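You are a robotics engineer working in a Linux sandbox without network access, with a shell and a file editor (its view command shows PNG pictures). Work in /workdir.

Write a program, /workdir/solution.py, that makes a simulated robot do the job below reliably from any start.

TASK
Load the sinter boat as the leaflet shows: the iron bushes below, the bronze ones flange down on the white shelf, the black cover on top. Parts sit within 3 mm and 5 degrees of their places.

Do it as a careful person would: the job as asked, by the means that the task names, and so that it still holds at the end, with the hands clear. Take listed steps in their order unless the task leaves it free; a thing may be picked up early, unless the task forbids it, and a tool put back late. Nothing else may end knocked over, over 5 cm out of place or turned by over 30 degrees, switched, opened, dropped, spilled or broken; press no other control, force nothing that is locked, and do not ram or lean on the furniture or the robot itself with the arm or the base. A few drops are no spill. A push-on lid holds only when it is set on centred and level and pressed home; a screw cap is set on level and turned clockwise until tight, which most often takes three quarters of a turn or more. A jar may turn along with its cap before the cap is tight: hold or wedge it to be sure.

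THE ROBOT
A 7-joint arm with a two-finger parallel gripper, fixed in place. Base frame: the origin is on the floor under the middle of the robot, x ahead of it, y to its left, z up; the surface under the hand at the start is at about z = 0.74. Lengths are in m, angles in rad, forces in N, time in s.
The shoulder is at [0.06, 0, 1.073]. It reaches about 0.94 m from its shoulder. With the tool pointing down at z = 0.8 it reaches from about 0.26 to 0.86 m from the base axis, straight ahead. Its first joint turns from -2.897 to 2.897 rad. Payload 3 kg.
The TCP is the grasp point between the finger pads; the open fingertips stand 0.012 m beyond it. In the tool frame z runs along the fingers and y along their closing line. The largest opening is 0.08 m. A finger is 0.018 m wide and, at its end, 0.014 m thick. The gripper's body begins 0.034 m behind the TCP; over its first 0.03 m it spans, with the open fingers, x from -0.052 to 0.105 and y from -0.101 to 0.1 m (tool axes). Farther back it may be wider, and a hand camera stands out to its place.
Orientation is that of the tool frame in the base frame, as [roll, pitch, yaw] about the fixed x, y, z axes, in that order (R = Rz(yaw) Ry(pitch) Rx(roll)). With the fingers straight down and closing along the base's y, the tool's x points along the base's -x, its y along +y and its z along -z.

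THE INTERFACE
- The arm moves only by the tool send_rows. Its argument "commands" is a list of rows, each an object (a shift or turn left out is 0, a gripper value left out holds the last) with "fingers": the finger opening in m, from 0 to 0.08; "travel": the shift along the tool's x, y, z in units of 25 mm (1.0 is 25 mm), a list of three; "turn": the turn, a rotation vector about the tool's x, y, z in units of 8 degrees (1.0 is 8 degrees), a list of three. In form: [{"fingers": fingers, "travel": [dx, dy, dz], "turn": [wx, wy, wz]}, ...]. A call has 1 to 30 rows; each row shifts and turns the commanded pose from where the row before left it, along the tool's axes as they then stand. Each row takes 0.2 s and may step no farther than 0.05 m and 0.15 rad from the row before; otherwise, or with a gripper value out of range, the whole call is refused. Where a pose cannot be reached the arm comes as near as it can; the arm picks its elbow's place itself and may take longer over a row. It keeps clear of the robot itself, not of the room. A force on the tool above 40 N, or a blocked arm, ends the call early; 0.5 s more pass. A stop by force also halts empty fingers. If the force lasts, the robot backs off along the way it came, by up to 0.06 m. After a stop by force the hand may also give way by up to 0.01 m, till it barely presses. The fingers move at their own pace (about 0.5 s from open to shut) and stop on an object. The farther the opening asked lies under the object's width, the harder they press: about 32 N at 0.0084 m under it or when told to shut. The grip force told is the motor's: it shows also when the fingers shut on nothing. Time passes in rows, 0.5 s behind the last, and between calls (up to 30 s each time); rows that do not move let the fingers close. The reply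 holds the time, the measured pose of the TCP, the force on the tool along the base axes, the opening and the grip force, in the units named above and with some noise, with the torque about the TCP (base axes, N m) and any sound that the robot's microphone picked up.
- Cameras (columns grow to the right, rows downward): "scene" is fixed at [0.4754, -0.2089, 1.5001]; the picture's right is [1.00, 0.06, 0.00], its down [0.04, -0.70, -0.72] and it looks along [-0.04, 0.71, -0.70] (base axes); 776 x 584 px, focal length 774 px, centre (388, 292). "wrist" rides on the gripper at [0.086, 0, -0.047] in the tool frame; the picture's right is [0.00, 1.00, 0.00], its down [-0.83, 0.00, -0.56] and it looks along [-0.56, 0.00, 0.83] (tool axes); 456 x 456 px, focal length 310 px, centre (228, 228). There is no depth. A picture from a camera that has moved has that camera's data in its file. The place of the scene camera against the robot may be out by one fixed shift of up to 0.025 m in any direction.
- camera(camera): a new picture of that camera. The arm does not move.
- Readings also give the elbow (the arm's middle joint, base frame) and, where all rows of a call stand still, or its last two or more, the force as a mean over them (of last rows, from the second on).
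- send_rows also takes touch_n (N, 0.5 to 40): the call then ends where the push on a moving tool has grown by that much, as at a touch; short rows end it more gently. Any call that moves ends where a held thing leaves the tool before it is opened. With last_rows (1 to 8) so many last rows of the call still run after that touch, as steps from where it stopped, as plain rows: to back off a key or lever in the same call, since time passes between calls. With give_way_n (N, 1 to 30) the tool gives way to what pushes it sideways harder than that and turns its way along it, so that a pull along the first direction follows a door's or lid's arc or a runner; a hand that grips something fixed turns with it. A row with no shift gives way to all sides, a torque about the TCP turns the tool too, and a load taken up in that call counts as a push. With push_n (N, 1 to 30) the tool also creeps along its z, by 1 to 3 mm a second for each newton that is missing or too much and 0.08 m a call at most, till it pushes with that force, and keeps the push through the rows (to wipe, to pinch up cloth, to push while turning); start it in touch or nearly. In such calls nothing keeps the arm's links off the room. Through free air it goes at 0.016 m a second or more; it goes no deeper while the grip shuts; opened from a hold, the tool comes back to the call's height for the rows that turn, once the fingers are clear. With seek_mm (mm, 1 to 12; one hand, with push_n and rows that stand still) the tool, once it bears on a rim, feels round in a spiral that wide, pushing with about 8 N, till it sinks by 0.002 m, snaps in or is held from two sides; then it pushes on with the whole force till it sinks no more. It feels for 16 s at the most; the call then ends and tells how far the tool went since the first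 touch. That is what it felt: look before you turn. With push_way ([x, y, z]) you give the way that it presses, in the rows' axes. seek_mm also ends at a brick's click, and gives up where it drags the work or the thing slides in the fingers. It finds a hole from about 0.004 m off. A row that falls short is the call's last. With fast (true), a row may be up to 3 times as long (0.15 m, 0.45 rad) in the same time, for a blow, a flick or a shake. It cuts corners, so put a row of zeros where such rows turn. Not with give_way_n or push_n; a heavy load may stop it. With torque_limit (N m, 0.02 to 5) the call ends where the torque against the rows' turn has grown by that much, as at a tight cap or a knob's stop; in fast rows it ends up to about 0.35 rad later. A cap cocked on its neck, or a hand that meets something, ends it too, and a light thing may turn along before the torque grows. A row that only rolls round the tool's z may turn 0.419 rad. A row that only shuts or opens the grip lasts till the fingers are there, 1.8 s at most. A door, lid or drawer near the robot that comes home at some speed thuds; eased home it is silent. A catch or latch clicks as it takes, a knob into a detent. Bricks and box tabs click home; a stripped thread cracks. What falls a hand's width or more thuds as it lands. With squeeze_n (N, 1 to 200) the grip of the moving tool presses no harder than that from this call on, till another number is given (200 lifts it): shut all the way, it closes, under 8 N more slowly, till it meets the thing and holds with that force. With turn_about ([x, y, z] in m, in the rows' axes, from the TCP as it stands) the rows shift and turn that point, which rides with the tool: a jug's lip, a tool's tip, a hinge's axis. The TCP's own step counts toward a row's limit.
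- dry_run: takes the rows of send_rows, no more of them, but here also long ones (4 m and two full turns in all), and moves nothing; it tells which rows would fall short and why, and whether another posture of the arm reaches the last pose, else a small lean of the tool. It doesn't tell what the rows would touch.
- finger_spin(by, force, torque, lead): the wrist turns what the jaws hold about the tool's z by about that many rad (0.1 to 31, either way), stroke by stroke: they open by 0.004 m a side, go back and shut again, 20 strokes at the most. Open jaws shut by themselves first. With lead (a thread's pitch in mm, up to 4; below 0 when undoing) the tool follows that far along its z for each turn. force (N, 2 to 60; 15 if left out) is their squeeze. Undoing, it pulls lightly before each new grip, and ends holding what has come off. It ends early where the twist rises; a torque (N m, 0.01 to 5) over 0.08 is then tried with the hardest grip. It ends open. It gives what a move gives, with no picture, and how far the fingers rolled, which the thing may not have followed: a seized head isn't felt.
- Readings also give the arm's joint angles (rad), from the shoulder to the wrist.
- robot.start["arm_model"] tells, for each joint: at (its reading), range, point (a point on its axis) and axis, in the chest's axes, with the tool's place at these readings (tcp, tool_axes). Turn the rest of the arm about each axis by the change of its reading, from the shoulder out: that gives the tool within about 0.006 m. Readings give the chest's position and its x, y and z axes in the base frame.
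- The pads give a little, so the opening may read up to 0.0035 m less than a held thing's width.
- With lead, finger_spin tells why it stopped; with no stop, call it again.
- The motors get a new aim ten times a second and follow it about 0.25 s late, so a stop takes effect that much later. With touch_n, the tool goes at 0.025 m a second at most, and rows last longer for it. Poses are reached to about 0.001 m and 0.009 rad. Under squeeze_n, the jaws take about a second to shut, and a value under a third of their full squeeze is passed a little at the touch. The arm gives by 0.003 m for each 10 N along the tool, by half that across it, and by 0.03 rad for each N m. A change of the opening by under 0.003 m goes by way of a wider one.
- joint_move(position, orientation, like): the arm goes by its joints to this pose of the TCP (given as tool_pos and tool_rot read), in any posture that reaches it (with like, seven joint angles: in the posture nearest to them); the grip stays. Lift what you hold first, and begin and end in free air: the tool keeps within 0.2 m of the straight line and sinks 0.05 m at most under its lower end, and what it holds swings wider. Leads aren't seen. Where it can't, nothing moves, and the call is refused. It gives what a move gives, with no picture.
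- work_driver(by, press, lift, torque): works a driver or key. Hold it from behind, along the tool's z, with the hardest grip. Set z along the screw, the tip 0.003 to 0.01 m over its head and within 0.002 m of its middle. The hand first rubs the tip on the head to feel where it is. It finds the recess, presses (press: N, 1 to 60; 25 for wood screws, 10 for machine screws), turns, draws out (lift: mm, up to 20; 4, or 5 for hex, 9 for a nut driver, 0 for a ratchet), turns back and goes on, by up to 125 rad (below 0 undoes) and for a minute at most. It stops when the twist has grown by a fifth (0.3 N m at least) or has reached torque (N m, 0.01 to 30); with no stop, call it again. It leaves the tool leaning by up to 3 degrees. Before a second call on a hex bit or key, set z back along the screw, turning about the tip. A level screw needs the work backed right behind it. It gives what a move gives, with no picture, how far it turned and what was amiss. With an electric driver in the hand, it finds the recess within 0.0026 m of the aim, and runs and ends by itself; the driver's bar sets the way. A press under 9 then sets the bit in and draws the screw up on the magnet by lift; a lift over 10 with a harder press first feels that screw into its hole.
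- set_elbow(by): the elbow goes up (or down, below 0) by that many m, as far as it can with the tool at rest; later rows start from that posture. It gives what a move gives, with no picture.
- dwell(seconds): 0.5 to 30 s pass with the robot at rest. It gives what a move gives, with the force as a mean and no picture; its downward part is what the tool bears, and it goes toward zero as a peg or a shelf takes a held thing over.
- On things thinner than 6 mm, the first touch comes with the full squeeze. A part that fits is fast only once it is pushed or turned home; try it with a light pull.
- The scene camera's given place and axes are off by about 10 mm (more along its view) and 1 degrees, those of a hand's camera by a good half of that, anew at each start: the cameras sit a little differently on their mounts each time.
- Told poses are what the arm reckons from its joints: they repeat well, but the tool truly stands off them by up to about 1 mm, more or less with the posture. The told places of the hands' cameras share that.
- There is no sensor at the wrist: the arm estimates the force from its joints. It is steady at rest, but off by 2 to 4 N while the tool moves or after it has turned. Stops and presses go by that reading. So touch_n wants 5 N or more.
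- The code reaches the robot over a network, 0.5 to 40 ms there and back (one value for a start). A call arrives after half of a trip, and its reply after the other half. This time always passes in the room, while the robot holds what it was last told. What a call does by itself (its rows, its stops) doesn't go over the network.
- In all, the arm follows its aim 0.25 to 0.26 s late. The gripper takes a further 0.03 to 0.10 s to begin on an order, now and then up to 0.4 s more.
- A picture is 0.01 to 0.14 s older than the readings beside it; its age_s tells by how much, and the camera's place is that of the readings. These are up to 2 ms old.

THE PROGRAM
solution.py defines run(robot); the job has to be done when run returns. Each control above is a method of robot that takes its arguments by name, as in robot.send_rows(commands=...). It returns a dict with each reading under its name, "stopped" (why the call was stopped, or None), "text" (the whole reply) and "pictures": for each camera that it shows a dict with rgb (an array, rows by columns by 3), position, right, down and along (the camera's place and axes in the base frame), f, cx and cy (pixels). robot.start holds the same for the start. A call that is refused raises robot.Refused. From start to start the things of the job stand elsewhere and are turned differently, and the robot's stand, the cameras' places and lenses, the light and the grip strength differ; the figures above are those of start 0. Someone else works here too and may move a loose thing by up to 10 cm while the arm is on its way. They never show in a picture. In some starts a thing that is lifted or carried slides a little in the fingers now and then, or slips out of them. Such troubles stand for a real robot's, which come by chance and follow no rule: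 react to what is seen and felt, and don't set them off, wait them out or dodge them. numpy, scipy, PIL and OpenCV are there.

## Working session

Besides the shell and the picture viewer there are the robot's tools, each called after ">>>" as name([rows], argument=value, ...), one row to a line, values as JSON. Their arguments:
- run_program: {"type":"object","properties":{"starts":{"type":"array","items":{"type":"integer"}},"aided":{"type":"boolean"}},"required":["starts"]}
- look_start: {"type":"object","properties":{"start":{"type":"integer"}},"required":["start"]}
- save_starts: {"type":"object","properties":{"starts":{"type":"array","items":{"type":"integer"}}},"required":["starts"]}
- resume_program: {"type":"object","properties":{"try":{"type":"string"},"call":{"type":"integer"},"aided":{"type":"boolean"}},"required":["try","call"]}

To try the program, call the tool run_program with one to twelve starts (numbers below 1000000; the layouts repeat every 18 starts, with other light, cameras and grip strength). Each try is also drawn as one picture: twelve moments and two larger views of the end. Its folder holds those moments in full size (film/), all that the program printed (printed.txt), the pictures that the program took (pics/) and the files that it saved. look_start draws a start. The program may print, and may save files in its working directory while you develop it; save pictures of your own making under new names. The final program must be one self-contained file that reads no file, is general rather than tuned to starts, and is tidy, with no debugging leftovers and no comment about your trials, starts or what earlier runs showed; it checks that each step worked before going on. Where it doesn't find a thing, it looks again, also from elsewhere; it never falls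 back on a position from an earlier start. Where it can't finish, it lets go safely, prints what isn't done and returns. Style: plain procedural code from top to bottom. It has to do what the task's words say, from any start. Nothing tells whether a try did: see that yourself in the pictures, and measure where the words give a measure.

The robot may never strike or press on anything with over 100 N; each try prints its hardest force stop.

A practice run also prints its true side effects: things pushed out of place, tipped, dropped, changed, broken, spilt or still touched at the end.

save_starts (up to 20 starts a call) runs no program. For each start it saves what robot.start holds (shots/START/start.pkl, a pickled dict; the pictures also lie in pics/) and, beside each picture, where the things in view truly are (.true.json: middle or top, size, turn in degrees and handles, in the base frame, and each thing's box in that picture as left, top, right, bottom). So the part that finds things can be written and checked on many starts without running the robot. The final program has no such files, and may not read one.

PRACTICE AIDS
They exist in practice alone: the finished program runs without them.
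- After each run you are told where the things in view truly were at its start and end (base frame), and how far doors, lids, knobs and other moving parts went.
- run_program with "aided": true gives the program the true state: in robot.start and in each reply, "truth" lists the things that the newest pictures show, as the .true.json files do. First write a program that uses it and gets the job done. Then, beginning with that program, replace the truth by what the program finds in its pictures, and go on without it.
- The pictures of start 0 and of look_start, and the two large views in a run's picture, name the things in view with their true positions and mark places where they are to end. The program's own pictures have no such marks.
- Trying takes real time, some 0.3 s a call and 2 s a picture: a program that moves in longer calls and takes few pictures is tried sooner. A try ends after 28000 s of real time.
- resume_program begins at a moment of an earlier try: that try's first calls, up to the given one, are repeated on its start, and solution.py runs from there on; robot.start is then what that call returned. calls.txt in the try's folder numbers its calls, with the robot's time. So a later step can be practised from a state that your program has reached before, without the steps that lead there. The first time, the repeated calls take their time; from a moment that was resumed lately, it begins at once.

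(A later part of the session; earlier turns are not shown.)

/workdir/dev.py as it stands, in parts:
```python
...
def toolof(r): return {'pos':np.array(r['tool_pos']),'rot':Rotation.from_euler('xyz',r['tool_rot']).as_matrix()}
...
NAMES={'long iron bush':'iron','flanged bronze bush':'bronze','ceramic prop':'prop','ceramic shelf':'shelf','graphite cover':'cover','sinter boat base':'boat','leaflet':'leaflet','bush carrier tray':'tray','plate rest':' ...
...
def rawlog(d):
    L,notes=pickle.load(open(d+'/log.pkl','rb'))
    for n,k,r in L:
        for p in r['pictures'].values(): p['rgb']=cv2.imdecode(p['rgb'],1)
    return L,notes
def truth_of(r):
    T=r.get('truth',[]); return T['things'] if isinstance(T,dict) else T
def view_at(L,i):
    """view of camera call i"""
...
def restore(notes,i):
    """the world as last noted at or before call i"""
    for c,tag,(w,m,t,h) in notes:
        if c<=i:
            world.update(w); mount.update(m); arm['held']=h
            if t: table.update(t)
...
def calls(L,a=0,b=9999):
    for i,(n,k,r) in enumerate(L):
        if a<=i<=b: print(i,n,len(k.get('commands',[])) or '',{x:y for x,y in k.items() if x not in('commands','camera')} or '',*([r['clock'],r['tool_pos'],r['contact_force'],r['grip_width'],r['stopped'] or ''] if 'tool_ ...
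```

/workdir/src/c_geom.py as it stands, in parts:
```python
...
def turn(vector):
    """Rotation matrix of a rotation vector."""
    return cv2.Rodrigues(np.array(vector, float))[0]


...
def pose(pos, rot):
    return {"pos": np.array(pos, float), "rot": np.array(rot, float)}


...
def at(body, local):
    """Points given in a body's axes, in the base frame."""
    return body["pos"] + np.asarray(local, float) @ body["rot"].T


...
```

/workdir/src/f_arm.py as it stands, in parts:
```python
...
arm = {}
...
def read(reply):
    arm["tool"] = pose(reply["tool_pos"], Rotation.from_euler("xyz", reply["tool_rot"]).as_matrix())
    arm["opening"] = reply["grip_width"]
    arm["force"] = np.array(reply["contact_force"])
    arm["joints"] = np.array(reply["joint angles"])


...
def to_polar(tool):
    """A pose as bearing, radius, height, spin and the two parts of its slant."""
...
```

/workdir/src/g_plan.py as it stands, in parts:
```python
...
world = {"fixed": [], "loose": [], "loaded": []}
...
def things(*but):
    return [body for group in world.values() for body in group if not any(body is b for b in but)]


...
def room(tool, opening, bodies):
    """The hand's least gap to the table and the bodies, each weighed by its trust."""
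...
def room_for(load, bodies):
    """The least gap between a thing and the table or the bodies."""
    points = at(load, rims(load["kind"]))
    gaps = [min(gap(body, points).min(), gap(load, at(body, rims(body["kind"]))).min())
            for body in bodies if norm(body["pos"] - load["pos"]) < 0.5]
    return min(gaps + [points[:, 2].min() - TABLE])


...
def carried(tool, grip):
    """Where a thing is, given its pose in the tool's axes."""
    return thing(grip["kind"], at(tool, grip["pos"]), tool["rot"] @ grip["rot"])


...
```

```bash
cd /workdir && cat src/d_fit.py src/e_find.py
```

```text
# ---------------------------------------------------------------- fitting shapes to pictures

# The correction to the hand camera's given place and axes, found by calibrate().
mount = {"shift": np.zeros(3), "turn": np.eye(3)}


def make_view(picture, opening=0.0):
    """A picture with its camera's data, in tones that also bring out dark edges and those of colour."""
    rgb = picture["rgb"].astype(np.float32)
    grey = cv2.GaussianBlur(16 * np.sqrt(rgb + 4).mean(-1), (0, 0), 0.6)
    warmth = cv2.GaussianBlur(220 * np.log((rgb[..., 0] + 15) / (rgb[..., 2] + 15)), (0, 0), 1.4)
    tone = np.dstack([grey, warmth])
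    gx, gy = (cv2.Sobel(tone, cv2.CV_32F, *order, scale=1 / 8) for order in ((1, 0), (0, 1)))
    grain = np.median(np.sqrt((gx * gx + gy * gy).sum(-1)))
    slant = np.dstack([(gx * gx - gy * gy).sum(-1), 2 * (gx * gy).sum(-1)])
    return {"rgb": rgb, "tone": tone, "slant": cv2.GaussianBlur(slant, (0, 0), 0.8),
            "faint": max(2.0, 2 * grain),
            "given_pos": np.array(picture["position"], float),
            "given_rot": np.column_stack([picture[k] for k in ("right", "down", "along")]),
            "f": picture["f"], "centre": np.array([picture["cx"], picture["cy"]]) - 0.5,
            "tool": None, "opening": opening, "held": None}


def camera(view):
    if view["tool"] is None:
        return {"pos": view["given_pos"], "rot": view["given_rot"]}
    return {"pos": view["given_pos"] + view["given_rot"] @ mount["shift"],
            "rot": view["given_rot"] @ mount["turn"]}


def project(view, points):
    local = within(camera(view), points)
    return view["centre"] + view["f"] * local[..., :2] / np.maximum(local[..., 2:], 1e-3)


def zoom(view, point):
    """Pixels to the metre at a point."""
    return view["f"] / norm(camera(view)["pos"] - point)


def at_height(view, pixels, z):
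    """Where the rays through the pixels meet the level z."""
    eye = camera(view)
    flat = (np.asarray(pixels, float) - view["centre"]) / view["f"]
    rays = np.concatenate([flat, np.ones(flat.shape[:-1] + (1,))], -1) @ eye["rot"].T
    return eye["pos"] + rays * (z - eye["pos"][2]) / np.minimum(rays[..., 2:], -1e-3)


def sample(image, pixels):
    flat = np.asarray(pixels, np.float32).reshape(-1, 2)
    padded = np.zeros((-(-len(flat) // 1024) * 1024, 2), np.float32)
    padded[:len(flat)] = flat
    values = cv2.remap(image, padded.reshape(-1, 1024, 2), None, cv2.INTER_LINEAR,
                       borderMode=cv2.BORDER_REPLICATE)
    return values.reshape(len(padded), -1)[:len(flat)].reshape(pixels.shape[:-1] + image.shape[2:])


def in_sight(view, points, others=()):
    """Which points lie in the picture, clear of the fingers, their load and the other things."""
    pixels = project(view, points)
    size = np.array(view["rgb"].shape[1::-1])
    seen = ((pixels > 3) & (pixels < size - 4)).all(-1)
    eye = camera(view)["pos"]
    if not seen.any():
        return seen
    if view["tool"] is not None:
        margin = view.get("margin", 0.0015)
        start = within(view["tool"], points)
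        way = within(view["tool"], eye) - start
        fingers = hand_boxes(view["opening"])[:6, :, None]
        seen &= ~crosses_box(start, way, fingers[:, 0] - margin, fingers[:, 1] + margin).any(0)
    centre = points.mean(0)
    spread, ray = norm(points - centre).max(), unit(eye - centre)
    for other in others:
        to_other = other["pos"] - centre
        size = 0.065 if other["kind"] in ROUND else 0.37 if other["kind"] == "leaflet" else 0.15
        if norm(to_other - ray * max(to_other @ ray, 0)) < spread + size:
            seen &= ~hidden_by(other, points, eye, 0.0003)
    return seen


def edges(kind, eye, step):
    """Points and directions along a shape's edges and outline, seen from eye (own axes)."""
    points, ways = [], []

    def line(a, b):
        a, b = np.array(a), np.array(b)
        length = norm(b - a)
        n = int(min(max(length / step, 1), 40))
        points.append(a + ((np.arange(n) + 0.5) / n)[:, None] * (b - a))
        ways.append(np.ones((n, 1)) * (b - a) / length)

    def ring(x, y, z, radius):
        n = int(min(max(2 * np.pi * radius / step, 10), 60))
        t = np.arange(n) * 2 * np.pi / n
        points.append(np.column_stack([x + radius * np.cos(t), y + radius * np.sin(t), z + 0 * t]))
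        ways.append(np.column_stack([-np.sin(t), np.cos(t), 0 * t]))

    for x, y, z0, z1, radius in solids(kind, "rods"):
        ring(x, y, z0, radius)
        ring(x, y, z1, radius)
        to_eye = eye[:2] - [x, y]
        if norm(to_eye) > 1.5 * radius:
            for side in (-1, 1):
                t = heading(to_eye) + side * np.arccos(radius / norm(to_eye))
                rim = [x + radius * np.cos(t), y + radius * np.sin(t)]
                line(rim + [z0], rim + [z1])
    for x, y, z, radius, facing in solids(kind, "rings"):
        if (eye[2] - z) * facing > 0.25 * norm(eye - [x, y, z]):
            ring(x, y, z, radius)
    for x, y, z0, z1, hx, hy in solids(kind, "blocks"):
        corners = [(x - hx, y - hy), (x + hx, y - hy), (x + hx, y + hy), (x - hx, y + hy)]
        for a, b in zip(corners, corners[1:] + corners[:1]):
            line(a + (z1,), b + (z1,))
    return np.concatenate(points), np.concatenate(ways)


def outline(view, body, others=(), pixels_apart=3.0):
    """The body's edge points that the view shows: places, pixels, normals; and their share."""
    eye = camera(view)["pos"]
    points, ways = edges(body["kind"], within(body, eye), pixels_apart / zoom(view, body["pos"]))
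    points, ways = at(body, points), ways @ body["rot"].T
    facing = ~hidden_by(body, points, eye, 0.0002)
    seen = facing & in_sight(view, points, others)
    points, ways = points[seen], ways[seen]
    pixels = project(view, points)
    along = unit(project(view, points + 1e-4 * ways) - pixels)
    return points, pixels, along[:, ::-1] * [1, -1], seen.sum() / max(facing.sum(), 1)


def edge_offsets(view, pixels, normals, reach):
    """How far along each normal the likeliest edge lies, and how strong it is."""
    steps = np.arange(-reach - 1, reach + 1.01, 0.5)
    across = pixels[:, None] + steps[:, None] * normals[:, None]
    aside = (normals[:, ::-1] * [1, -1])[:, None]
    profile = sample(view["tone"], np.array([across - aside, across, across + aside])).mean(0)
    slope = norm(profile[:, 2:] - profile[:, :-2])
    left, peak, right = slope[:, :-2], slope[:, 1:-1], slope[:, 2:]
    merit = np.sqrt(peak) * np.exp(-0.5 * (steps[2:-2] / (0.7 * reach)) ** 2)
    merit = merit * ((peak >= left) & (peak > right))
    rows, best = np.arange(len(pixels)), merit.argmax(1)
    a, b, c = left[rows, best], peak[rows, best], right[rows, best]
    fraction = np.clip(0.5 * (a - c) / np.minimum(a - 2 * b + c, -1e-6), -0.5, 0.5)
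    strength = b * b / (b * b + 4 * view["faint"] ** 2) * (merit[rows, best] > 0)
    return steps[2:-2][best] + 0.5 * fraction, strength


def edge_along(view, pixels, normals):
    """From 0 to 1: how clearly an edge with that normal runs through each pixel."""
    double = np.column_stack([normals[:, 0] ** 2 - normals[:, 1] ** 2, 2 * normals.prod(1)])
    slant = sample(view["slant"], pixels)
    size = norm(slant)
    alike = np.maximum((slant * double).sum(-1) / (size + 1e-6), 0)
    return alike ** 2 * size / (size + view["faint"] ** 2)


def blockers(view, others):
    return list(others) + ([view["held"]] if view["held"] else [])


def fit(body, views, play, others=(), reaches=(5, 4, 3, 2, 1.5, 1.5), axes=np.eye(3)):
    """The body moved onto its edges in the views; play: its likely shifts and turns along axes."""
    first, body = body, dict(body)
    frame = np.kron(np.eye(2), axes)
    stiffness = frame @ np.diag(1 / np.square(play)) @ frame.T
    for reach in reaches:
        gone = np.r_[body["pos"] - first["pos"], turn_between(first["rot"], body["rot"])]
        left, right = stiffness.copy(), -stiffness @ gone
        for view in views:
            points, pixels, normals, _ = outline(view, body, blockers(view, others))
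            if len(points) < 8:
                continue
            offsets, strength = edge_offsets(view, pixels, normals, reach)
            eye = camera(view)
            local = within(eye, points)
            pull = np.column_stack([normals, -(normals * local[:, :2]).sum(1) / local[:, 2]])
            pull = (pull * view["f"] / local[:, 2:]) @ eye["rot"].T
            slopes = np.hstack([pull, np.cross(points - body["pos"], pull)])
            weight = strength / (1 + (offsets / (0.3 * reach)) ** 2) / (0.6 * reach) ** 2
            left += slopes.T @ (slopes * weight[:, None])
            right += slopes.T @ (offsets * weight)
        move = np.linalg.solve(left, right)
        body["pos"] = body["pos"] + move[:3]
        body["rot"] = turn(move[3:]) @ body["rot"]
    return body


def agreement(body, views, others=()):
    """From 0 to 1: how much of the body's outline lies on edges of the pictures."""
    total, count = 0.0, 12.0
    for view in views:
        points, pixels, normals, _ = outline(view, body, blockers(view, others), 2.0)
        if len(points):
            offsets, strength = edge_offsets(view, pixels, normals, 2)
            close = np.exp(-0.5 * (offsets / (0.5 + 0.0005 * zoom(view, body["pos"]))) ** 2)
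            total += (close * (strength > 0) * edge_along(view, pixels, normals)).sum()
            count += len(points)
    return total / count


def slide_onto(body, views, shifts, others=()):
    """The body moved by the shift that lays it best on the edges, and how well it lies."""
    total, count = np.zeros(len(shifts)), 12.0
    for view in views:
        points, _, normals, _ = outline(view, body, blockers(view, others), 4.0)
        if len(points):
            total += edge_along(view, project(view, points + shifts[:, None]), normals).sum(1)
            count += len(points)
    return shifted(body, shifts[total.argmax()]), total.max() / count


def grid(span, step, heights=(0.0,)):
    line = np.arange(-span, span + step / 2, step)
    return np.stack(np.meshgrid(line, line, heights), -1).reshape(-1, 3)


def calibrate(boat, views, seen_boats):
    """Fits the camera's mount and the boat to where each view, on its own, shows the boat."""
    marks = [(x, 0, 0.03) for x in (-END, 0, END)]
    marks += [(x, y, BASE_TOP) for x in (-0.08, 0, 0.08) for y in (-0.04, 0.04)]
    pixels = [project(view, at(seen, marks)) for view, seen in zip(views, seen_boats)]
    shown = [in_sight(view, at(seen, marks)) for view, seen in zip(views, seen_boats)]

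    def placed(x):
        mount["shift"], mount["turn"] = x[:3], turn(x[3:6])
        return thing("boat", boat["pos"] + x[6:9], turn(x[9:]) @ boat["rot"])

    def misses(x):
        points = at(placed(x), marks)
        off = [(project(v, points) - p)[s].ravel() for v, p, s in zip(views, pixels, shown)]
        return np.concatenate(off + [0.5 * x / ([0.01] * 3 + [0.02] * 3 + [1, 1, 0.00002, 0.002, 0.002, 1])])

    best = least_squares(misses, np.zeros(12), x_scale=0.01, loss="soft_l1")
    return placed(best.x), np.sqrt(np.mean(best.fun[:-12] ** 2))

# ---------------------------------------------------------------- finding things

CELL = 0.003
LEVEL = (0.02, 0.02, 0.001, 0.002, 0.002, 0.1)
FREE = (0.01, 0.01, 0.006, 0.25, 0.25, 0.1)
UPRIGHT = (0.01, 0.01, 0.005, 0.001, 0.001, 0.001)
SLIDING = (0.003, 0.003, 0.00002, 0.0002, 0.0002, 0.02)
NEAR = (3, 2, 2, 1.5, 1.5)
WIDE = (8, 6, 5, 4, 3, 2, 1.5)
table = {}


def learn_table_colour(views):
    pixels = np.vstack([view["rgb"][60:340:6, ::6].reshape(-1, 3) for view in views])
    warmth = np.log((pixels[:, 0] + 3) / (pixels[:, 2] + 3))
    table["colour"] = np.median(pixels[warmth < np.quantile(warmth, 0.2) + 0.08], 0)


def band(x, low, high, soft=0.05):
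    return np.clip(np.minimum(x - low, high - x) / soft + 0.5, 0, 1)


def colour(view, name):
    """From 0 to 1 for each pixel: how much it has that colour, judged against the blue table."""
    if "shades" not in view:
        rgb = np.log((cv2.GaussianBlur(view["rgb"], (0, 0), 0.8) + 3) / (table["colour"] + 3), dtype=np.float32)
        view["shades"] = rgb[..., 0] - rgb[..., 2], rgb[..., 1] - rgb[..., ::2].mean(-1), rgb.mean(-1)
    warm, green, light = view["shades"]
    if name == "table":
        return band(warm, -0.2, 0.1)
    if name == "dark":
        return band(warm, 0.1, 0.34) * band(light, -3, -0.15, 0.2)
    if name == "white":
        return band(warm, 0.22, 0.46) * band(light, -0.1, 3, 0.2)
    if name == "prop":
        return band(warm, 0.44, 0.76) * band(green, 0, 1, 0.02)
    if name == "wood":
        return band(warm, 0.72, 1.3) * band(warm - 7 * green, 0.3, 0.82)
    if name == "bronze":
        return band(warm - 7 * green, 0.85, 9)
    return band(warm, -0.2, 0.3)


def bright_spots(view):
    """Small bright spots with darkness all round, as the boat's pegs are."""
    light = np.log(cv2.GaussianBlur(view["rgb"].mean(-1), (0, 0), 1) + 10)
    spots = np.zeros_like(light)
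    for radius in (8, 13, 20):
        ring = cv2.circle(np.zeros((41, 41), np.uint8), (20, 20), radius, 1)
        spots = np.maximum(spots, np.clip((light - cv2.dilate(light, ring)) / 0.4, 0, 1))
    return spots


def busy_spots(view):
    """Where edges of more than one direction meet, as on a small part."""
    size = np.sqrt(norm(view["slant"]))[..., None]
    slant = view["slant"] / (size + 1e-6) ** 2 * np.clip(size / view["faint"] - 0.7, 0, 2)
    return cv2.GaussianBlur(norm(slant), (0, 0), 5) - norm(cv2.GaussianBlur(slant, (0, 0), 5))


def plan_view(views, paint, z, area, others=()):
    """What paint gives for the views, laid on the level z over a square area (middle, half side)."""
    n = int(2 * area[1] / CELL)
    total, weight = np.zeros((n, n), np.float32), np.full((n, n), 0.05, np.float32)
    for view in views:
        h, w = view["rgb"].shape[:2]
        pixels = np.stack(np.meshgrid(np.arange(4, w, 8) - 0.5, np.arange(4, h, 8) - 0.5), -1)
        ground = at_height(view, pixels, z)
        clear = in_sight(view, ground.reshape(-1, 3), blockers(view, others)).reshape(pixels.shape[:2])
        clear = cv2.erode(clear.astype(np.float32), np.ones((3, 3)))
        clear *= np.minimum(0.4 / norm(ground - camera(view)["pos"]), 1.5) ** 2
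        clear = cv2.resize(clear, (w, h)) * (1 if view["tool"] else 8)
        corners = np.float32([[0.3, 0.3], [0.7, 0.3], [0.7, 0.7], [0.3, 0.7]]) * np.float32([w, h])
        cells = (at_height(view, corners, z)[:, :2] - area[0][:2] + area[1]) / CELL
        warp = cv2.getPerspectiveTransform(corners, np.float32(cells))
        total += cv2.warpPerspective(np.float32(paint(view) * clear), warp, (n, n))
        weight += cv2.warpPerspective(clear, warp, (n, n))
    return total / weight


def peaks(score, area, z, least, apart, most):
    """The highest places of a plan view: (point, row, column)."""
    size = 2 * int(apart / CELL) + 1
    rows, columns = np.nonzero((score >= cv2.dilate(score, np.ones((size, size)))) & (score > least))
    found = []
    for i in np.argsort(-score[rows, columns]):
        point = np.r_[area[0][:2] - area[1] + CELL * np.array([columns[i], rows[i]]), z]
        if len(found) < most and all(norm(point - other[0]) > apart for other in found):
            found.append((point, rows[i], columns[i]))
    return found


def stencil(patches, rim):
    """A filter that takes the mean over the patches (x, y, half sizes) less that of a rim round them."""
    y, x = (np.mgrid[-80:81, -80:81] * CELL).astype(np.float32)
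    outside = np.min([np.maximum(abs(x - px) - hx, abs(y - py) - hy) for px, py, hx, hy in patches], 0)
    inner, outer = outside <= 0, (outside > CELL) & (outside < 0.016)
    return np.float32(inner / inner.sum() - rim * outer / outer.sum())


def match(plan, pattern, area, z, least, most, angles=np.arange(0, 180, 3.0)):
    """Places and headings at which the pattern fits the plan view best."""
    scores = np.array([cv2.filter2D(plan, -1, cv2.warpAffine(
        pattern, cv2.getRotationMatrix2D((80, 80), -angle, 1), (161, 161)),
        borderType=cv2.BORDER_CONSTANT) for angle in angles])
    return [(point, np.radians(angles[scores[:, row, column].argmax()]))
            for point, row, column in peaks(scores.max(0), area, z, least, 0.03, most)]


def showing(views, point, others=(), most=5):
    """The views that show a point best."""
    good = [v for v in views if in_sight(v, np.array([point]), blockers(v, others))[0]]
    return sorted(good, key=lambda v: -zoom(v, point))[:most]


def highest(bodies, least=-1.0):
    return max((body for body in bodies if body["score"] > least), key=lambda body: body["score"], default=None)


def best_of(bodies, views, others=()):
    """The body that the pictures bear out best, with that measure as its "score"."""
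    return highest([dict(body, score=agreement(body, views, others)) for body in bodies])


def boat_in(view, guess, span=0.021):
    """The boat as one view shows it, whatever the error of the camera's place."""
    play = (0.02, 0.02, 0.02, 0.02, 0.02, 0.03)
    shifts = grid(span, 2 / zoom(view, guess["pos"]))
    boats = [slide_onto(shifted(guess, k * span * UP), [view], shifts)[0] for k in (-0.6, -0.3, 0, 0.3, 0.6)]
    return best_of([fit(boat, [view], play, reaches=(5, 4, 3, 2, 1.5, 1.5)) for boat in boats], [view])


def find_boat(view):
    area = (np.zeros(3), 1.0)
    plan = plan_view([view], bright_spots, TABLE + 0.033, area)
    plan = cv2.GaussianBlur(cv2.dilate(plan, np.ones((3, 3))), (0, 0), 1)
    pegs = stencil([(x, 0, CELL, CELL) for x in (-END, -PITCH, 0, PITCH, END)], 0)
    boats = [boat_in(view, thing("boat", point, about_z(angle)))
             for point, angle in match(plan, pegs, area, TABLE + 0.004, 0.25, 6)]
    return highest(boats, 0.45)


def find_leaflet(views, area):
    """The leaflet, by its lower edge, which faces the robot."""
    plan = plan_view(views, lambda view: colour(view, "white"), TABLE, area)
    pattern = stencil([(0, 0.018, 0.213, 0.018)], 1.5)
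    pattern[88:] = np.maximum(pattern[88:], 0)
    angles = np.degrees(heading(area[0])) - 90 + np.arange(-48, 49, 2.0)
    found = []
    for point, angle in match(plan, pattern, area, TABLE, 0.4, 3, angles):
        sheet = thing("leaflet", point, about_z(angle) @ turn([LEAFLET_SLOPE, 0, 0]))
        near = showing(views, point + 0.03 * UP, most=7)
        found.append(best_of([fit(sheet, near, LEVEL, reaches=(12, 10) + WIDE)], near))
    return highest(found, 0.2)


def find_slab(kind, views, area, others, level):
    """The tray, the rest, the shelf or the cover; the last two may lie aslant."""
    name, top = {"tray": ("dark", 0.006), "rest": ("wood", 0.012),
                 "shelf": ("white", 0.016), "cover": ("dark", 0.018)}[kind]
    plan = plan_view(views, lambda v: colour(v, name), level + top, area, others)
    pattern = stencil([(x, y, hx, hy) for x, y, _, _, hx, hy in solids(kind, "blocks")], 0.7)
    found = []
    for point, angle in match(plan, pattern, area, level, 0.15 if kind == "rest" else 0.3, 4):
        body = thing(kind, point, about_z(angle))
        near = showing(views, point + 0.03 * UP, others)
        if not near:
            continue
        if kind in FLAT:
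            found.append(settle_plate(body, near, others, level))
        else:
            body = slide_onto(body, near, grid(0.012, 0.002), others)[0]
            found.append(best_of([fit(body, near, LEVEL, others, WIDE)], near, others))
    return [body for body in found if body["score"] > 0.35 and (kind not in FLAT or plausible(body, views, others))]


def settle_plate(guess, views, others, level):
    """Tries the guess and the ways a plate can lie near it on that level, and keeps the best."""
    flat = thing(guess["kind"], np.r_[guess["pos"][:2], level], about_z(heading(guess["rot"][:, 0])))
    ways = [(0, 0, 0), (0, 0, 0.014), (0.35, 0, 0.01), (-0.35, 0, 0.01), (0, 0.09, 0.01), (0, -0.09, 0.01),
            (0, 0.3, 0.032), (0, -0.3, 0.032)]
    guesses = [guess] + [dict(shifted(flat, height * UP), rot=flat["rot"] @ turn([roll, pitch, 0]))
                         for roll, pitch, height in ways]
    guesses = [slide_onto(body, views, grid(0.012, 0.002), others)[0] for body in guesses]
    return best_of([fit(body, views, FREE, others, WIDE) for body in guesses], views, others)


def plausible(body, views, others=()):
    """Whether the body has room where it is thought to be, and the pictures show its colour there."""
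    kind = body["kind"]
    room = 0.007 if kind in ROUND else 0.0
    if middle(body)[2] < TABLE + room or any(gap(other, middle(body), False) < room for other in others):
        return False
    if kind in FLAT:
        points = at(body, [(x, y, PLATE) for x in np.linspace(-0.1, 0.1, 11) for y in (-0.02, 0.02)])
    else:
        points = at(body, [(0.007 * np.cos(t), 0.007 * np.sin(t), MIDDLE[kind] * k)
                           for t in range(6) for k in (0.4, 1.0, 1.6)])
    name = {"shelf": "white", "cover": "dark"}.get(kind, kind)
    shares = [sample(colour(view, name), project(view, points))[in_sight(view, points, blockers(view, others))]
              for view in showing(views, middle(body) + 0.01 * UP)]
    shares = np.concatenate(shares + [np.zeros(1)])
    return shares.mean() > (0.75 if kind == "iron" else 0.5)


def resting_ways(kind):
    """The ways a round part can rest: its axis, and the height of its middle."""
    def ring(angle, count, span=2 * np.pi):
        return [about_z(span * k / count) @ [np.sin(angle), 0, np.cos(angle)] for k in range(count)]

    if kind == "iron":
        return [(UP, 0.014)] + [(a, 0.017) for a in ring(0.3, 5)] + [(a, 0.012) for a in ring(1.57, 8, np.pi)]
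    if kind == "bronze":
        return ([(UP, 0.009), (-UP, 0.013)] + [(a, 0.012) for a in ring(0.3, 6)]
                + [(a, 0.013) for a in ring(1.9, 12)])
    return [(UP, 0.025)] + [(a, 0.011) for a in ring(1.57, 20)]


def upended(bush):
    """An iron bush, which is the same from both ends, with the other end for its foot."""
    return dict(bush, pos=at(bush, [0, 0, 0.028]), rot=bush["rot"] * [1, -1, -1])


def settle_round(guess, views, others, level):
    """Tries the guess and the ways a round part can rest near it on that level, and keeps the best."""
    kind, point = guess["kind"], middle(guess)
    span = 0.02 if kind == "prop" else 0.012
    step = max(0.0012, 1.6 / max(zoom(view, point) for view in views))
    guesses = []
    for axis, height in resting_ways(kind):
        body = thing(kind, np.r_[point[:2], level + height] - MIDDLE[kind] * axis, axes_along(axis))
        guesses.append(slide_onto(body, views, grid(span, step, (0, 0.005)), others))
    guesses = guesses[:1] + sorted(guesses[1:], key=lambda slid: -slid[1])[:3] + [(guess, 0)]
    upright = best_of([fit(guesses[0][0], views, UPRIGHT, others, NEAR)], views, others)
    other = best_of([fit(body, views, FREE, others, (3,) + NEAR) for body, _ in guesses], views, others)
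    if upright["score"] > other["score"] - 0.025:
        return upright
    return upended(other) if kind == "iron" and other["rot"][2, 2] < 0 else other


def overlap(a, b):
    return norm(middle(a) - middle(b)) < 0.019


def bare_table(views, area):
    """1 in the cells of the area's plan view that show the table's top."""
    blue = plan_view(views, lambda view: colour(view, "table"), TABLE, area)
    return cv2.morphologyEx(np.uint8(blue > 0.6), cv2.MORPH_OPEN, np.ones((7, 7)))


def table_outline(bare, corner):
    """The corners of the table's top."""
    patches = cv2.findContours(bare, cv2.RETR_EXTERNAL, cv2.CHAIN_APPROX_SIMPLE)[0]
    hull = cv2.convexHull(max(patches, key=cv2.contourArea))
    return np.float32(corner[:2] + CELL * hull.reshape(-1, 2))


def find_round(kind, views, area, others, level):
    """All bushes or props of one kind on that level of the area that are not among the others."""
    paint = busy_spots if kind == "iron" else lambda view: colour(view, kind)
    plan = plan_view(views, paint, level + 0.016, area, [b for b in others if b["kind"] == "leaflet"])
    plan = cv2.GaussianBlur(plan, (0, 0), 1 if kind == "iron" else 2)
    found = []
    for point, _, _ in peaks(plan, area, level + 0.016, 0.2 if kind == "iron" else 0.3, 0.015, 80):
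        near = showing(views, point + 0.012 * UP, others, 4)
        taken = any(gap(other, point, False) < 0.004 for other in list(others) + found)
        inside = cv2.pointPolygonTest(table["outline"], (float(point[0]), float(point[1])), True) > 0.008
        if taken or not near or not inside or norm(point[:2]) > 1.02:
            continue
        body = settle_round(thing(kind, np.r_[point[:2], level]), near, others, level)
        if body["score"] > 0.3 and plausible(body, near, others):
            found.append(body)
    return found
```

```bash
cd /workdir && cat dev.py devwrap.py brief.py events.py; ls runs; nproc; free -g
```

```text
import pickle,glob,json,sys,time
for f in sorted(glob.glob('/workdir/src/[a-z]_*.py')): exec(compile(open(f).read(),f,'exec'))
np.set_printoptions(precision=4,suppress=True,linewidth=170)
def toolof(r): return {'pos':np.array(r['tool_pos']),'rot':Rotation.from_euler('xyz',r['tool_rot']).as_matrix()}
def draw(view,bodies,scale=3,crop=None,others=()):
    im=cv2.resize(view['rgb'].astype(np.uint8),None,fx=scale,fy=scale,interpolation=cv2.INTER_CUBIC)
    for b in bodies:
        p,px,n,_=outline(view,b,others)
        for q in px: cv2.circle(im,tuple(int(v*16) for v in (q+0.5)*scale-0.5),14,(255,0,255),-1,cv2.LINE_AA,4)
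    if crop is not None:
        c=(project(view,crop[0])*scale).astype(int);s=crop[1]
        im=cv2.copyMakeBorder(im,s,s,s,s,cv2.BORDER_CONSTANT); c=np.clip(c,0,np.array(im.shape[1::-1])-2*s); im=im[c[1]:c[1]+2*s,c[0]:c[0]+2*s]
    return im
def sheet(ims,cols,name='v/a.png'):
    h=max(i.shape[0] for i in ims);w=max(i.shape[1] for i in ims)
    M=np.zeros((h*((len(ims)+cols-1)//cols),w*cols,3),np.uint8)
    for k,i in enumerate(ims): M[k//cols*h:k//cols*h+i.shape[0],k%cols*w:k%cols*w+i.shape[1]]=i
    cv2.imwrite(name,M[...,::-1])
def cost(b,views,others=()):
    c=0;n=0
    for v in views:
        p,px,nn,_=outline(v,b,others)
        if len(p)<8: continue
        o,s=edge_offsets(v,px,nn,2); w=s; c+=(w*np.exp(-0.5*(o/0.5)**2)).sum(); n+=len(p)
    return c/max(n,1)
def scan(name,vals,fn,consts):
    src=open('/workdir/src/b_shapes.py').read()
    out=[]
    for v in vals:
        s=src
        for a,b in consts.items(): s=s.replace(a,b)
        assert name[0] in s,name
        exec(s.replace(name[0],name[1]%v),globals()); out.append(fn())
    exec(src,globals()); print(name[0],'|',' '.join('%.4f:%.3f'%(v,o) for v,o in zip(vals,out)))
NAMES={'long iron bush':'iron','flanged bronze bush':'bronze','ceramic prop':'prop','ceramic shelf':'shelf','graphite cover':'cover','sinter boat base':'boat','leaflet':'leaflet','bush carrier tray':'tray','plate rest':'rest'}
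def load(d):
    L,notes=pickle.load(open(d+'/log.pkl','rb'))
    for n,k,r in L:
        for p in r['pictures'].values(): p['rgb']=cv2.imdecode(p['rgb'],1)
    class R: start=L[0][2]
    connect(R); V=[]; truth=[]
    for i,(n,k,r) in enumerate(L):
        if 'tool_pos' in r: read(r)
        T=r.get('truth',[]); T=T['things'] if isinstance(T,dict) else T
        for t in T:
            if not any(t['name']==u['name'] and norm(np.array(t['centre'])-u['centre'])<0.004 for u in truth): truth.append(t)
        if n=='camera' and 'wrist' in r['pictures']:
            class Q:
                def camera(s,camera): return r
            arm['robot']=Q(); v=snap(); v['call']=i; V.append(v)
    return L,V,truth,notes
def rawlog(d):
    L,notes=pickle.load(open(d+'/log.pkl','rb'))
    for n,k,r in L:
        for p in r['pictures'].values(): p['rgb']=cv2.imdecode(p['rgb'],1)
    return L,notes
def truth_of(r):
    T=r.get('truth',[]); return T['things'] if isinstance(T,dict) else T
def view_at(L,i):
    """view of camera call i"""
    class R: start=L[0][2]
    if 'robot' not in arm: connect(R)
    for n,k,r in L[:i+1]:
        if 'tool_pos' in r: read(r)
    class Q:
        def camera(s,camera): return L[i][2]
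    arm['robot']=Q(); v=snap(); v['call']=i; return v
def restore(notes,i):
    """the world as last noted at or before call i"""
    for c,tag,(w,m,t,h) in notes:
        if c<=i:
            world.update(w); mount.update(m); arm['held']=h
            if t: table.update(t)
def cams(L,a=0,b=9999): return [i for i,(n,k,r) in enumerate(L) if n=='camera' and a<=i<=b]
def calls(L,a=0,b=9999):
    for i,(n,k,r) in enumerate(L):
        if a<=i<=b: print(i,n,len(k.get('commands',[])) or '',{x:y for x,y in k.items() if x not in('commands','camera')} or '',*([r['clock'],r['tool_pos'],r['contact_force'],r['grip_width'],r['stopped'] or ''] if 'tool_pos' in r else []))


# ---- development wrapper
import pickle as _pk, traceback as _tb, time as _tm
NOTES=[]
class _Rec:
    def __init__(s,r):
        s.r=r; s.start=r.start; s.Refused=r.Refused; s.log=[('start',{},r.start)]; s.clock=0
    def __getattr__(s,n):
        f=getattr(s.r,n)
        def g(**k):
            r=f(**k); s.log.append((n,k,r)); s.clock=r.get('clock',s.clock)
            if n!='camera' and (VERBOSE>1 and len(k)>1 or VERBOSE>2 or VERBOSE and r.get('stopped') and 'touch_n' not in k or VERBOSE and 'seek_mm' in k): print('   #%d'%(len(s.log)-1),n,len(k.get('commands',[])),{a:b for a,b in k.items() if a!='commands'},r.get('clock'),r.get('tool_pos'),r.get('contact_force'),r.get('grip_width'),r.get('stopped'))
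            return r
        return g
VERBOSE=globals().get('VERBOSE',1)
def _spy(name,after):
    f=globals()[name]
    def g(*a,**k):
        r=f(*a,**k); after(r,*a); return r
    globals()[name]=g
def _note(tag):
    import copy
    NOTES.append((len(REC.log)-1,tag,copy.deepcopy((world,mount,table if tag=='found' else None,arm['held']))))
def _took(r,part,plan):
    p=to_polar(plan['tool']); g=plan['grip']
    print('#%d t%d %s (%.3f %.3f %.3f) lean %d s%.2f | cost %.1f spin %.1f tilt %d open %d/%.1f%s'%(len(REC.log)-1,REC.clock,part['kind'],*part['pos'],np.degrees(lean(part)),part['score'],plan['cost'],p[3],np.degrees(np.arctan2(g['rot'][0,2],-g['rot'][2,2])),plan['opening']*1000,arm['opening']*1000,'' if plan['direct'] else ' DETOUR')); _note('took')
def _found(r):
    print('#%d t%d found'%(len(REC.log)-1,REC.clock),' '.join('%s%.2f'%(b['kind'][:2],b.get('score',0)) for b in world['fixed'][2:]+world['loose']),'mount',(1000*mount['shift']).round(1)); _note('found')
_spy('take',_took); _spy('find_the_work',_found)
_run=run
def run(robot):
    global REC
    np.set_printoptions(precision=3,suppress=True,linewidth=170)
    REC=_Rec(robot); t=_tm.time()
    try: _run(REC)
    finally:
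        print('clock %.0f real %.0f cpu %.0f calls %d'%(REC.clock,_tm.time()-t,_tm.process_time(),len(REC.log)))
        L=[]
        for n,k,r in REC.log:
            r=dict(r); r['pictures']={c:dict(p,rgb=cv2.imencode('.png',p['rgb'])[1]) for c,p in r.get('pictures',{}).items()}
            L.append((n,k,r))
        _pk.dump((L,NOTES),open('log.pkl','wb'))
_run2=run
def run(robot):
    # long output goes to a file, the tool shows only the last line
    import contextlib,io
    buf=io.StringIO()
    try:
        with contextlib.redirect_stdout(buf): _run2(robot)
    finally:
        open('out.txt','w').write(buf.getvalue())
        print('\n'.join(l[:150] for l in buf.getvalue().splitlines() if l.startswith(('TROUBLE','clock','Not done','Done')))[-700:])
import sys,re
for d in sys.argv[1:]:
    print(d); line=''
    for l in open(d+'/out.txt'):
        l=l.rstrip()
        if l.startswith('   miss'): continue
        if l.startswith('   '):
            l=re.sub(r'(-?\d+\.\d+(e-?\d+)?)',lambda m:('%.1f' if abs(float(m[1]))>0.09 and not l.startswith('   seen') or 0 else '%.2f')%float(m[1]),l); l=re.sub(r'\s+',' ',l).replace('[ ','[').replace(' ]',']').replace('0.00','0').replace('-0 ','0 ')
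            line+=l
        else:
            if line: print(line)
            line=re.sub(r'\| cost (\S+) spin (\S+) tilt (\S+) open (\S+)',r'c\1 sp\2 t\3 \4',l)
    print(line)
# truth changes of things away from the hand, and slides in the hand (aided logs)
exec(open('dev.py').read())
for d in sys.argv[1:]:
    L,N=pickle.load(open(d+'/log.pkl','rb')); seen=[]; tool=None; last=None
    print(d)
    for i,(n,k,r) in enumerate(L):
        if 'tool_pos' in r: tool=toolof(r); w=r['grip_width']; f=r['grasp_force']; t=r['clock']
        if n not in('camera','start'): continue
        held=None
        for u in truth_of(r):
            c=np.array(u['centre'])
            if f>5 and w>0.01 and norm(c-tool['pos'])<0.025 and u['name'] in NAMES:
                held=(u['name'],within(tool,c)*1000,u['tilt'],i); continue
            if not any(u['name']==s[0] and norm(c-s[1])<0.004 for s in seen):
                boat=[s[1] for s in seen if s[0]=='sinter boat base']
                if i>38 and not(boat and norm((c-boat[0])[:2])<0.092 and c[2]>0.765 and u['tilt']<3): print('  #%d t%d new'%(i,t),u['name'],c,u['tilt'])
                seen.append((u['name'],c))
        if held and last and held[0]==last[0] and held[3]-last[3]<6 and (norm(held[1]-last[1])>1.8): print('  #%d slide'%i,held[0],(held[1]-last[1]).round(1),last[2],held[2])
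        last=held
003_start0
004_start0
005_start0
006_start1
006_start4
007_start0
007_start11
007_start13
007_start15
007_start2
007_start3
007_start5
007_start6
007_start7
007_start8
008_start6
009_start6
010_start1
010_start12
010_start14
010_start7
011_start12
012_start12
013_start12
014_start0
014_start11
014_start13
014_start2
014_start3
014_start8
2
               total        used        free      shared  buff/cache   available
Mem:               3           0           3           0           0           3
Swap:              0           0           0
```

```bash
cd /workdir && cat > t15.py <<'E'
exec(open('dev.py').read())
L,N=rawlog('runs/014_start11')
calls(L,312,350)
for i in (315,317,320,321,322,323,324,325,326,327,328,329,330,331,332,333,334,335,336,337,338,340):
    if L[i][0]=='camera':
        print(i,[(NAMES.get(t['name'],t['name'])[:2],np.round(t['centre'],3).tolist(),t['tilt']) for t in truth_of(L[i][2]) if t['name'] in NAMES and NAMES[t['name']] in('prop','cover','shelf','bronze')])
restore(N,338)
for g in world:
    print(g,[(b['kind'],b['pos'].round(3).tolist()) for b in world[g]])
E
python3 t15.py; tail -30 runs/014_start11/out.txt | cut -c1-200
```

```text
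312 send_rows 7  578.1 [0.3444, -0.4415, 0.8083] [-2.6, -1.0, 0.5] 0.069 
313 send_rows 14 {'touch_n': 7.0} 581.4 [0.3442, -0.4419, 0.7534] [0.7, 0.3, -0.1] 0.069 
314 send_rows 2  582.6 [0.3442, -0.4419, 0.7534] [-0.8, -1.2, -1.2] 0.0536 
315 camera  
316 send_rows 30  587.1 [0.4895, -0.3573, 0.9087] [3.7, 2.3, -2.7] 0.0 stopped in row 20: the held thing left the tool; the commanded pose is now the measured one
317 send_rows 2  588.2 [0.4879, -0.3584, 0.9087] [-0.5, 1.6, -2.5] 0.0099 
318 send_rows 3  589.3 [0.4868, -0.359, 0.964] [1.2, 0.8, -3.3] 0.0099 
319 send_rows 8  591.9 [0.5025, -0.3535, 0.991] [-0.9, 0.1, -2.0] 0.08 
320 camera  
321 send_rows 12  594.9 [0.4056, -0.3836, 0.9741] [1.8, 1.6, -1.9] 0.08 
322 camera  
323 send_rows 19  599.3 [0.4904, -0.3889, 0.9888] [0.7, -0.7, -4.3] 0.08 
324 camera  
325 send_rows 17  606.4 [0.5995, -0.0973, 0.926] [2.0, 2.3, -3.3] 0.08 
326 camera  
327 send_rows 11  609.2 [0.6006, -0.2736, 0.9265] [0.7, 1.9, -3.4] 0.08 
328 camera  
329 send_rows 18  613.4 [0.4976, -0.3538, 0.937] [0.5, 1.7, -3.0] 0.08 
330 camera  
331 send_rows 12  616.5 [0.447, -0.3648, 0.8895] [0.7, 0.5, -2.6] 0.08 
332 camera  
333 send_rows 10  619.6 [0.4724, -0.3592, 0.8119] [0.1, 0.4, -1.2] 0.069 
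334 camera  
335 send_rows 7  622.2 [0.4725, -0.3593, 0.8121] [0.4, 0.9, -0.7] 0.069 
336 send_rows 14 {'touch_n': 7.0} 625.5 [0.4732, -0.3591, 0.7568] [1.9, -1.5, -1.6] 0.069 
337 send_rows 2  626.6 [0.4726, -0.3595, 0.7569] [-0.2, -0.8, -1.7] 0.0536 
338 camera  
339 send_rows 22  631.6 [0.6004, -0.2342, 0.9006] [1.0, -0.6, -5.4] 0.0536 
340 camera  
341 send_rows 2  632.6 [0.6006, -0.2344, 0.8861] [0.9, -1.4, -4.9] 0.0536 
342 send_rows 2  633.5 [0.6011, -0.2349, 0.8825] [0.6, 0.5, -2.6] 0.0536 
343 send_rows 7 {'touch_n': 7.0} 635.4 [0.6008, -0.2352, 0.8583] [-0.7, -0.5, -0.8] 0.0536 
344 send_rows 2  636.5 [0.6008, -0.2352, 0.8585] [0.4, -0.5, -0.6] 0.0635 
345 send_rows 3  637.7 [0.6013, -0.2349, 0.914] [-1.7, -0.2, -1.4] 0.0635 
346 camera  
347 send_rows 2  638.9 [0.6013, -0.2349, 0.9141] [-1.7, -0.4, -2.0] 0.0737 
348 send_rows 3  640.0 [0.6016, -0.2353, 0.9692] [-0.2, -1.1, 0.2] 0.0737 
349 send_rows 8  642.3 [0.6013, -0.2196, 0.9908] [0.6, 0.8, -1.5] 0.0795 
350 camera  
315 [('br', [0.6, -0.19, 0.823], 0), ('br', [0.601, -0.282, 0.823], 0), ('br', [0.601, -0.235, 0.823], 0), ('pr', [0.6, -0.324, 0.842], 0), ('pr', [0.6, -0.323, 0.79], 0), ('pr', [0.599, -0.147, 0.79], 0), ('pr', [0.6, -0.147, 0.842], 0), ('sh', [0.6, -0.235, 0.814], 0), ('co', [0.344, -0.443, 0.744], 0)]
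320 [('br', [0.6, -0.19, 0.823], 0), ('br', [0.601, -0.281, 0.823], 0), ('br', [0.601, -0.235, 0.823], 0), ('pr', [0.6, -0.323, 0.842], 0), ('pr', [0.6, -0.323, 0.79], 0), ('pr', [0.599, -0.147, 0.79], 0), ('pr', [0.6, -0.147, 0.842], 0), ('sh', [0.6, -0.235, 0.814], 0), ('co', [0.473, -0.36, 0.755], 6)]
322 [('br', [0.6, -0.19, 0.823], 0), ('br', [0.601, -0.281, 0.823], 0), ('br', [0.601, -0.235, 0.823], 0), ('pr', [0.6, -0.323, 0.842], 0), ('pr', [0.6, -0.323, 0.79], 0), ('pr', [0.599, -0.147, 0.79], 0), ('pr', [0.6, -0.147, 0.842], 0), ('sh', [0.6, -0.235, 0.814], 0), ('co', [0.473, -0.36, 0.755], 6)]
324 [('br', [0.6, -0.19, 0.823], 0), ('br', [0.601, -0.281, 0.823], 0), ('br', [0.601, -0.235, 0.823], 0), ('pr', [0.6, -0.323, 0.842], 0), ('pr', [0.6, -0.323, 0.79], 0), ('pr', [0.599, -0.147, 0.79], 0), ('pr', [0.6, -0.147, 0.842], 0), ('sh', [0.6, -0.235, 0.814], 0), ('co', [0.473, -0.36, 0.755], 6)]
326 [('br', [0.6, -0.19, 0.823], 0), ('br', [0.601, -0.281, 0.823], 0), ('br', [0.601, -0.235, 0.823], 0), ('pr', [0.6, -0.323, 0.842], 0), ('pr', [0.6, -0.323, 0.79], 0), ('pr', [0.599, -0.147, 0.79], 0), ('pr', [0.6, -0.147, 0.842], 0), ('sh', [0.6, -0.235, 0.814], 0), ('co', [0.473, -0.36, 0.755], 6)]
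328 [('br', [0.6, -0.19, 0.823], 0), ('br', [0.601, -0.281, 0.823], 0), ('br', [0.601, -0.235, 0.823], 0), ('pr', [0.6, -0.323, 0.842], 0), ('pr', [0.6, -0.323, 0.79], 0), ('pr', [0.599, -0.147, 0.79], 0), ('pr', [0.6, -0.147, 0.842], 0), ('sh', [0.6, -0.235, 0.814], 0), ('co', [0.473, -0.36, 0.755], 6)]
330 [('br', [0.6, -0.19, 0.823], 0), ('br', [0.601, -0.281, 0.823], 0), ('br', [0.601, -0.235, 0.823], 0), ('pr', [0.6, -0.323, 0.842], 0), ('pr', [0.6, -0.323, 0.79], 0), ('pr', [0.599, -0.147, 0.79], 0), ('pr', [0.6, -0.147, 0.842], 0), ('sh', [0.6, -0.235, 0.814], 0), ('co', [0.473, -0.36, 0.755], 6)]
332 [('br', [0.6, -0.19, 0.823], 0), ('br', [0.601, -0.281, 0.823], 0), ('br', [0.601, -0.235, 0.823], 0), ('pr', [0.6, -0.323, 0.842], 0), ('pr', [0.6, -0.323, 0.79], 0), ('pr', [0.599, -0.147, 0.79], 0), ('pr', [0.6, -0.147, 0.842], 0), ('sh', [0.6, -0.235, 0.814], 0), ('co', [0.473, -0.36, 0.755], 6)]
334 [('br', [0.6, -0.19, 0.823], 0), ('br', [0.601, -0.281, 0.823], 0), ('br', [0.601, -0.235, 0.823], 0), ('pr', [0.6, -0.323, 0.842], 0), ('pr', [0.6, -0.323, 0.79], 0), ('pr', [0.599, -0.147, 0.79], 0), ('pr', [0.6, -0.147, 0.842], 0), ('sh', [0.6, -0.235, 0.814], 0), ('co', [0.473, -0.36, 0.755], 6)]
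338 [('br', [0.6, -0.19, 0.823], 0), ('br', [0.601, -0.281, 0.823], 0), ('br', [0.601, -0.235, 0.823], 0), ('pr', [0.6, -0.323, 0.842], 0), ('pr', [0.6, -0.323, 0.79], 0), ('pr', [0.599, -0.147, 0.79], 0), ('pr', [0.6, -0.147, 0.842], 0), ('sh', [0.6, -0.235, 0.814], 0), ('co', [0.472, -0.36, 0.755], 6)]
340 [('br', [0.716, -0.189, 0.754], 129), ('br', [0.719, -0.281, 0.754], 127), ('br', [0.718, -0.235, 0.754], 129), ('pr', [0.74, -0.323, 0.751], 90), ('pr', [0.647, -0.324, 0.771], 91), ('pr', [0.642, -0.148, 0.771], 91), ('pr', [0.744, -0.148, 0.751], 90), ('sh', [0.71, -0.235, 0.76], 129), ('co', [0.6, -0.235, 0.899], 0)]
fixed [('boat', [0.601, -0.234, 0.744]), ('fixture', [0.601, -0.234, 0.74]), ('leaflet', [0.82, -0.332, 0.744])]
loose [('tray', [0.635, 0.046, 0.739]), ('rest', [0.573, -0.524, 0.739])]
loaded [('iron', [0.599, -0.235, 0.76]), ('iron', [0.6, -0.189, 0.76]), ('iron', [0.6, -0.281, 0.76]), ('prop', [0.599, -0.146, 0.76]), ('prop', [0.601, -0.323, 0.76]), ('shelf', [0.601, -0.234, 0.804]), ('bronze', [0.601, -0.234, 0.812]), ('bronze', [0.601, -0.188, 0.812]), ('bronze', [0.602, -0.28, 0.812]), ('prop', [0.6, -0.147, 0.812]), ('prop', [0.601, -0.323, 0.812])]
   seen [ 0.398  0.222 -0.001] 0.7864265383724357
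#258 t470 prop (0.726 -0.379 0.740) lean 0 s0.77 | cost 0.1 spin 2.1 tilt 0 open 37/21.2
   slip [0.035 0.071 0.044]
   peg [ 0.974 -0.11   0.   ]
   seat [ 0.006 -0.262  0.305]
   seen [ 0.037  0.684 -0.001] 0.7306802439938607
#278 t499 cover (0.614 -0.506 0.753) lean 0 s0.85 | cost 0.5 spin 2.7 tilt 0 open 69/53.6
   slip [3.513 2.395 0.235]
TROUBLE slid 280
#296 t539 cover (0.346 -0.444 0.740) lean 0 s0.86 | cost 0.5 spin 3.1 tilt 0 open 69/53.6
   slip [3.263 3.059 1.609]
TROUBLE slid 298
#315 t582 cover (0.344 -0.442 0.740) lean 0 s0.86 | cost 0.5 spin 0.0 tilt 0 open 69/53.6
   #316 send_rows 30 {} 587.1 [0.4895, -0.3573, 0.9087] [3.7, 2.3, -2.7] 0.0 stopped in row 20: the held thing left the tool; the commanded pose is now the measured one
TROUBLE 316 a move stopped: stopped in row 20: the held thing left the tool; the commanded pose is now the measured one
#338 t626 cover (0.474 -0.359 0.751) lean 6 s0.85 | cost 0.3 spin 0.9 tilt 0 open 69/53.6
   slip [0.011 0.302 0.296]
   peg [ 0.535 -0.086  0.   ]
   seat [ 0.272 -0.461 -3.638]
   free [ 1.409  1.2   -1.768] 7.300728444854796
   seen [ 2.689  2.558 -0.   ] 0.1461675650230236
TROUBLE 346 the cover does not sit at its place
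TROUBLE 407 no bronze was found
TROUBLE 467 no bronze was found
TROUBLE 527 no bronze was found
TROUBLE 587 no bronze was found
TROUBLE 647 no bronze was found
TROUBLE 707 no bronze was found
Not done: ['bronze', 'bronze', 'bronze', 'prop', 'prop', 'cover']
clock 1206 real 835 cpu 148 calls 708
```

```bash
cd /workdir && cat > t15.py <<'E'
exec(open('dev.py').read())
L,N=rawlog('runs/014_start11')
v=view_at(L,338); restore(N,338)
tool=toolof(L[337][2])
print(arm['held'])
for row in L[339][1]['commands']:
    tool=pose(at(tool,np.array(row['travel'])*0.025),tool['rot']@turn(np.array(row['turn'])*np.radians(8)))
    print(tool['pos'],to_polar(tool)[3].round(2),'room %.3f load %.3f'%(room(tool,0.054,things()),room_for(carried(tool,arm['held']),things())))
E
python3 t15.py
```

```text
{'kind': 'cover', 'pos': array([ 0.    , -0.    ,  0.0059]), 'rot': array([[-1.,  0., -0.],
       [-0.,  1., -0.],
       [-0.,  0., -1.]])}
[ 0.4725 -0.3595  0.7855] 0.93 room 0.058 load 0.005
[ 0.4724 -0.3595  0.8141] 0.93 room 0.073 load 0.008
[ 0.4724 -0.3596  0.8427] 0.93 room 0.081 load 0.018
[ 0.4723 -0.3596  0.8714] 0.93 room 0.092 load 0.025
[ 0.4722 -0.3596  0.9   ] 0.93 room 0.110 load 0.042
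[ 0.4722 -0.3596  0.9   ] 0.93 room 0.110 load 0.042
[ 0.4722 -0.3596  0.9   ] 0.93 room 0.110 load 0.042
[ 0.4839 -0.3512  0.9   ] 1.02 room 0.100 load 0.035
[ 0.4955 -0.3424  0.9001] 1.11 room 0.089 load 0.032
[ 0.5069 -0.3332  0.9001] 1.19 room 0.073 load 0.032
[ 0.5181 -0.3237  0.9001] 1.28 room 0.054 load 0.034
[ 0.5292 -0.3138  0.9002] 1.37 room 0.038 load 0.037
[ 0.54   -0.3036  0.9002] 1.46 room 0.025 load 0.038
[ 0.5506 -0.293   0.9002] 1.54 room 0.022 load 0.036
[ 0.5609 -0.2821  0.9003] 1.63 room 0.021 load 0.032
[ 0.571  -0.2709  0.9003] 1.72 room 0.031 load 0.027
[ 0.5809 -0.2593  0.9003] 1.81 room 0.047 load 0.023
[ 0.5905 -0.2474  0.9004] 1.89 room 0.063 load 0.023
[ 0.5999 -0.2351  0.9004] 1.98 room 0.076 load 0.023
[ 0.5999 -0.2351  0.9004] 1.98 room 0.076 load 0.023
[ 0.5999 -0.2351  0.9004] 1.98 room 0.076 load 0.023
[ 0.5999 -0.2351  0.9004] 1.98 room 0.076 load 0.023
```

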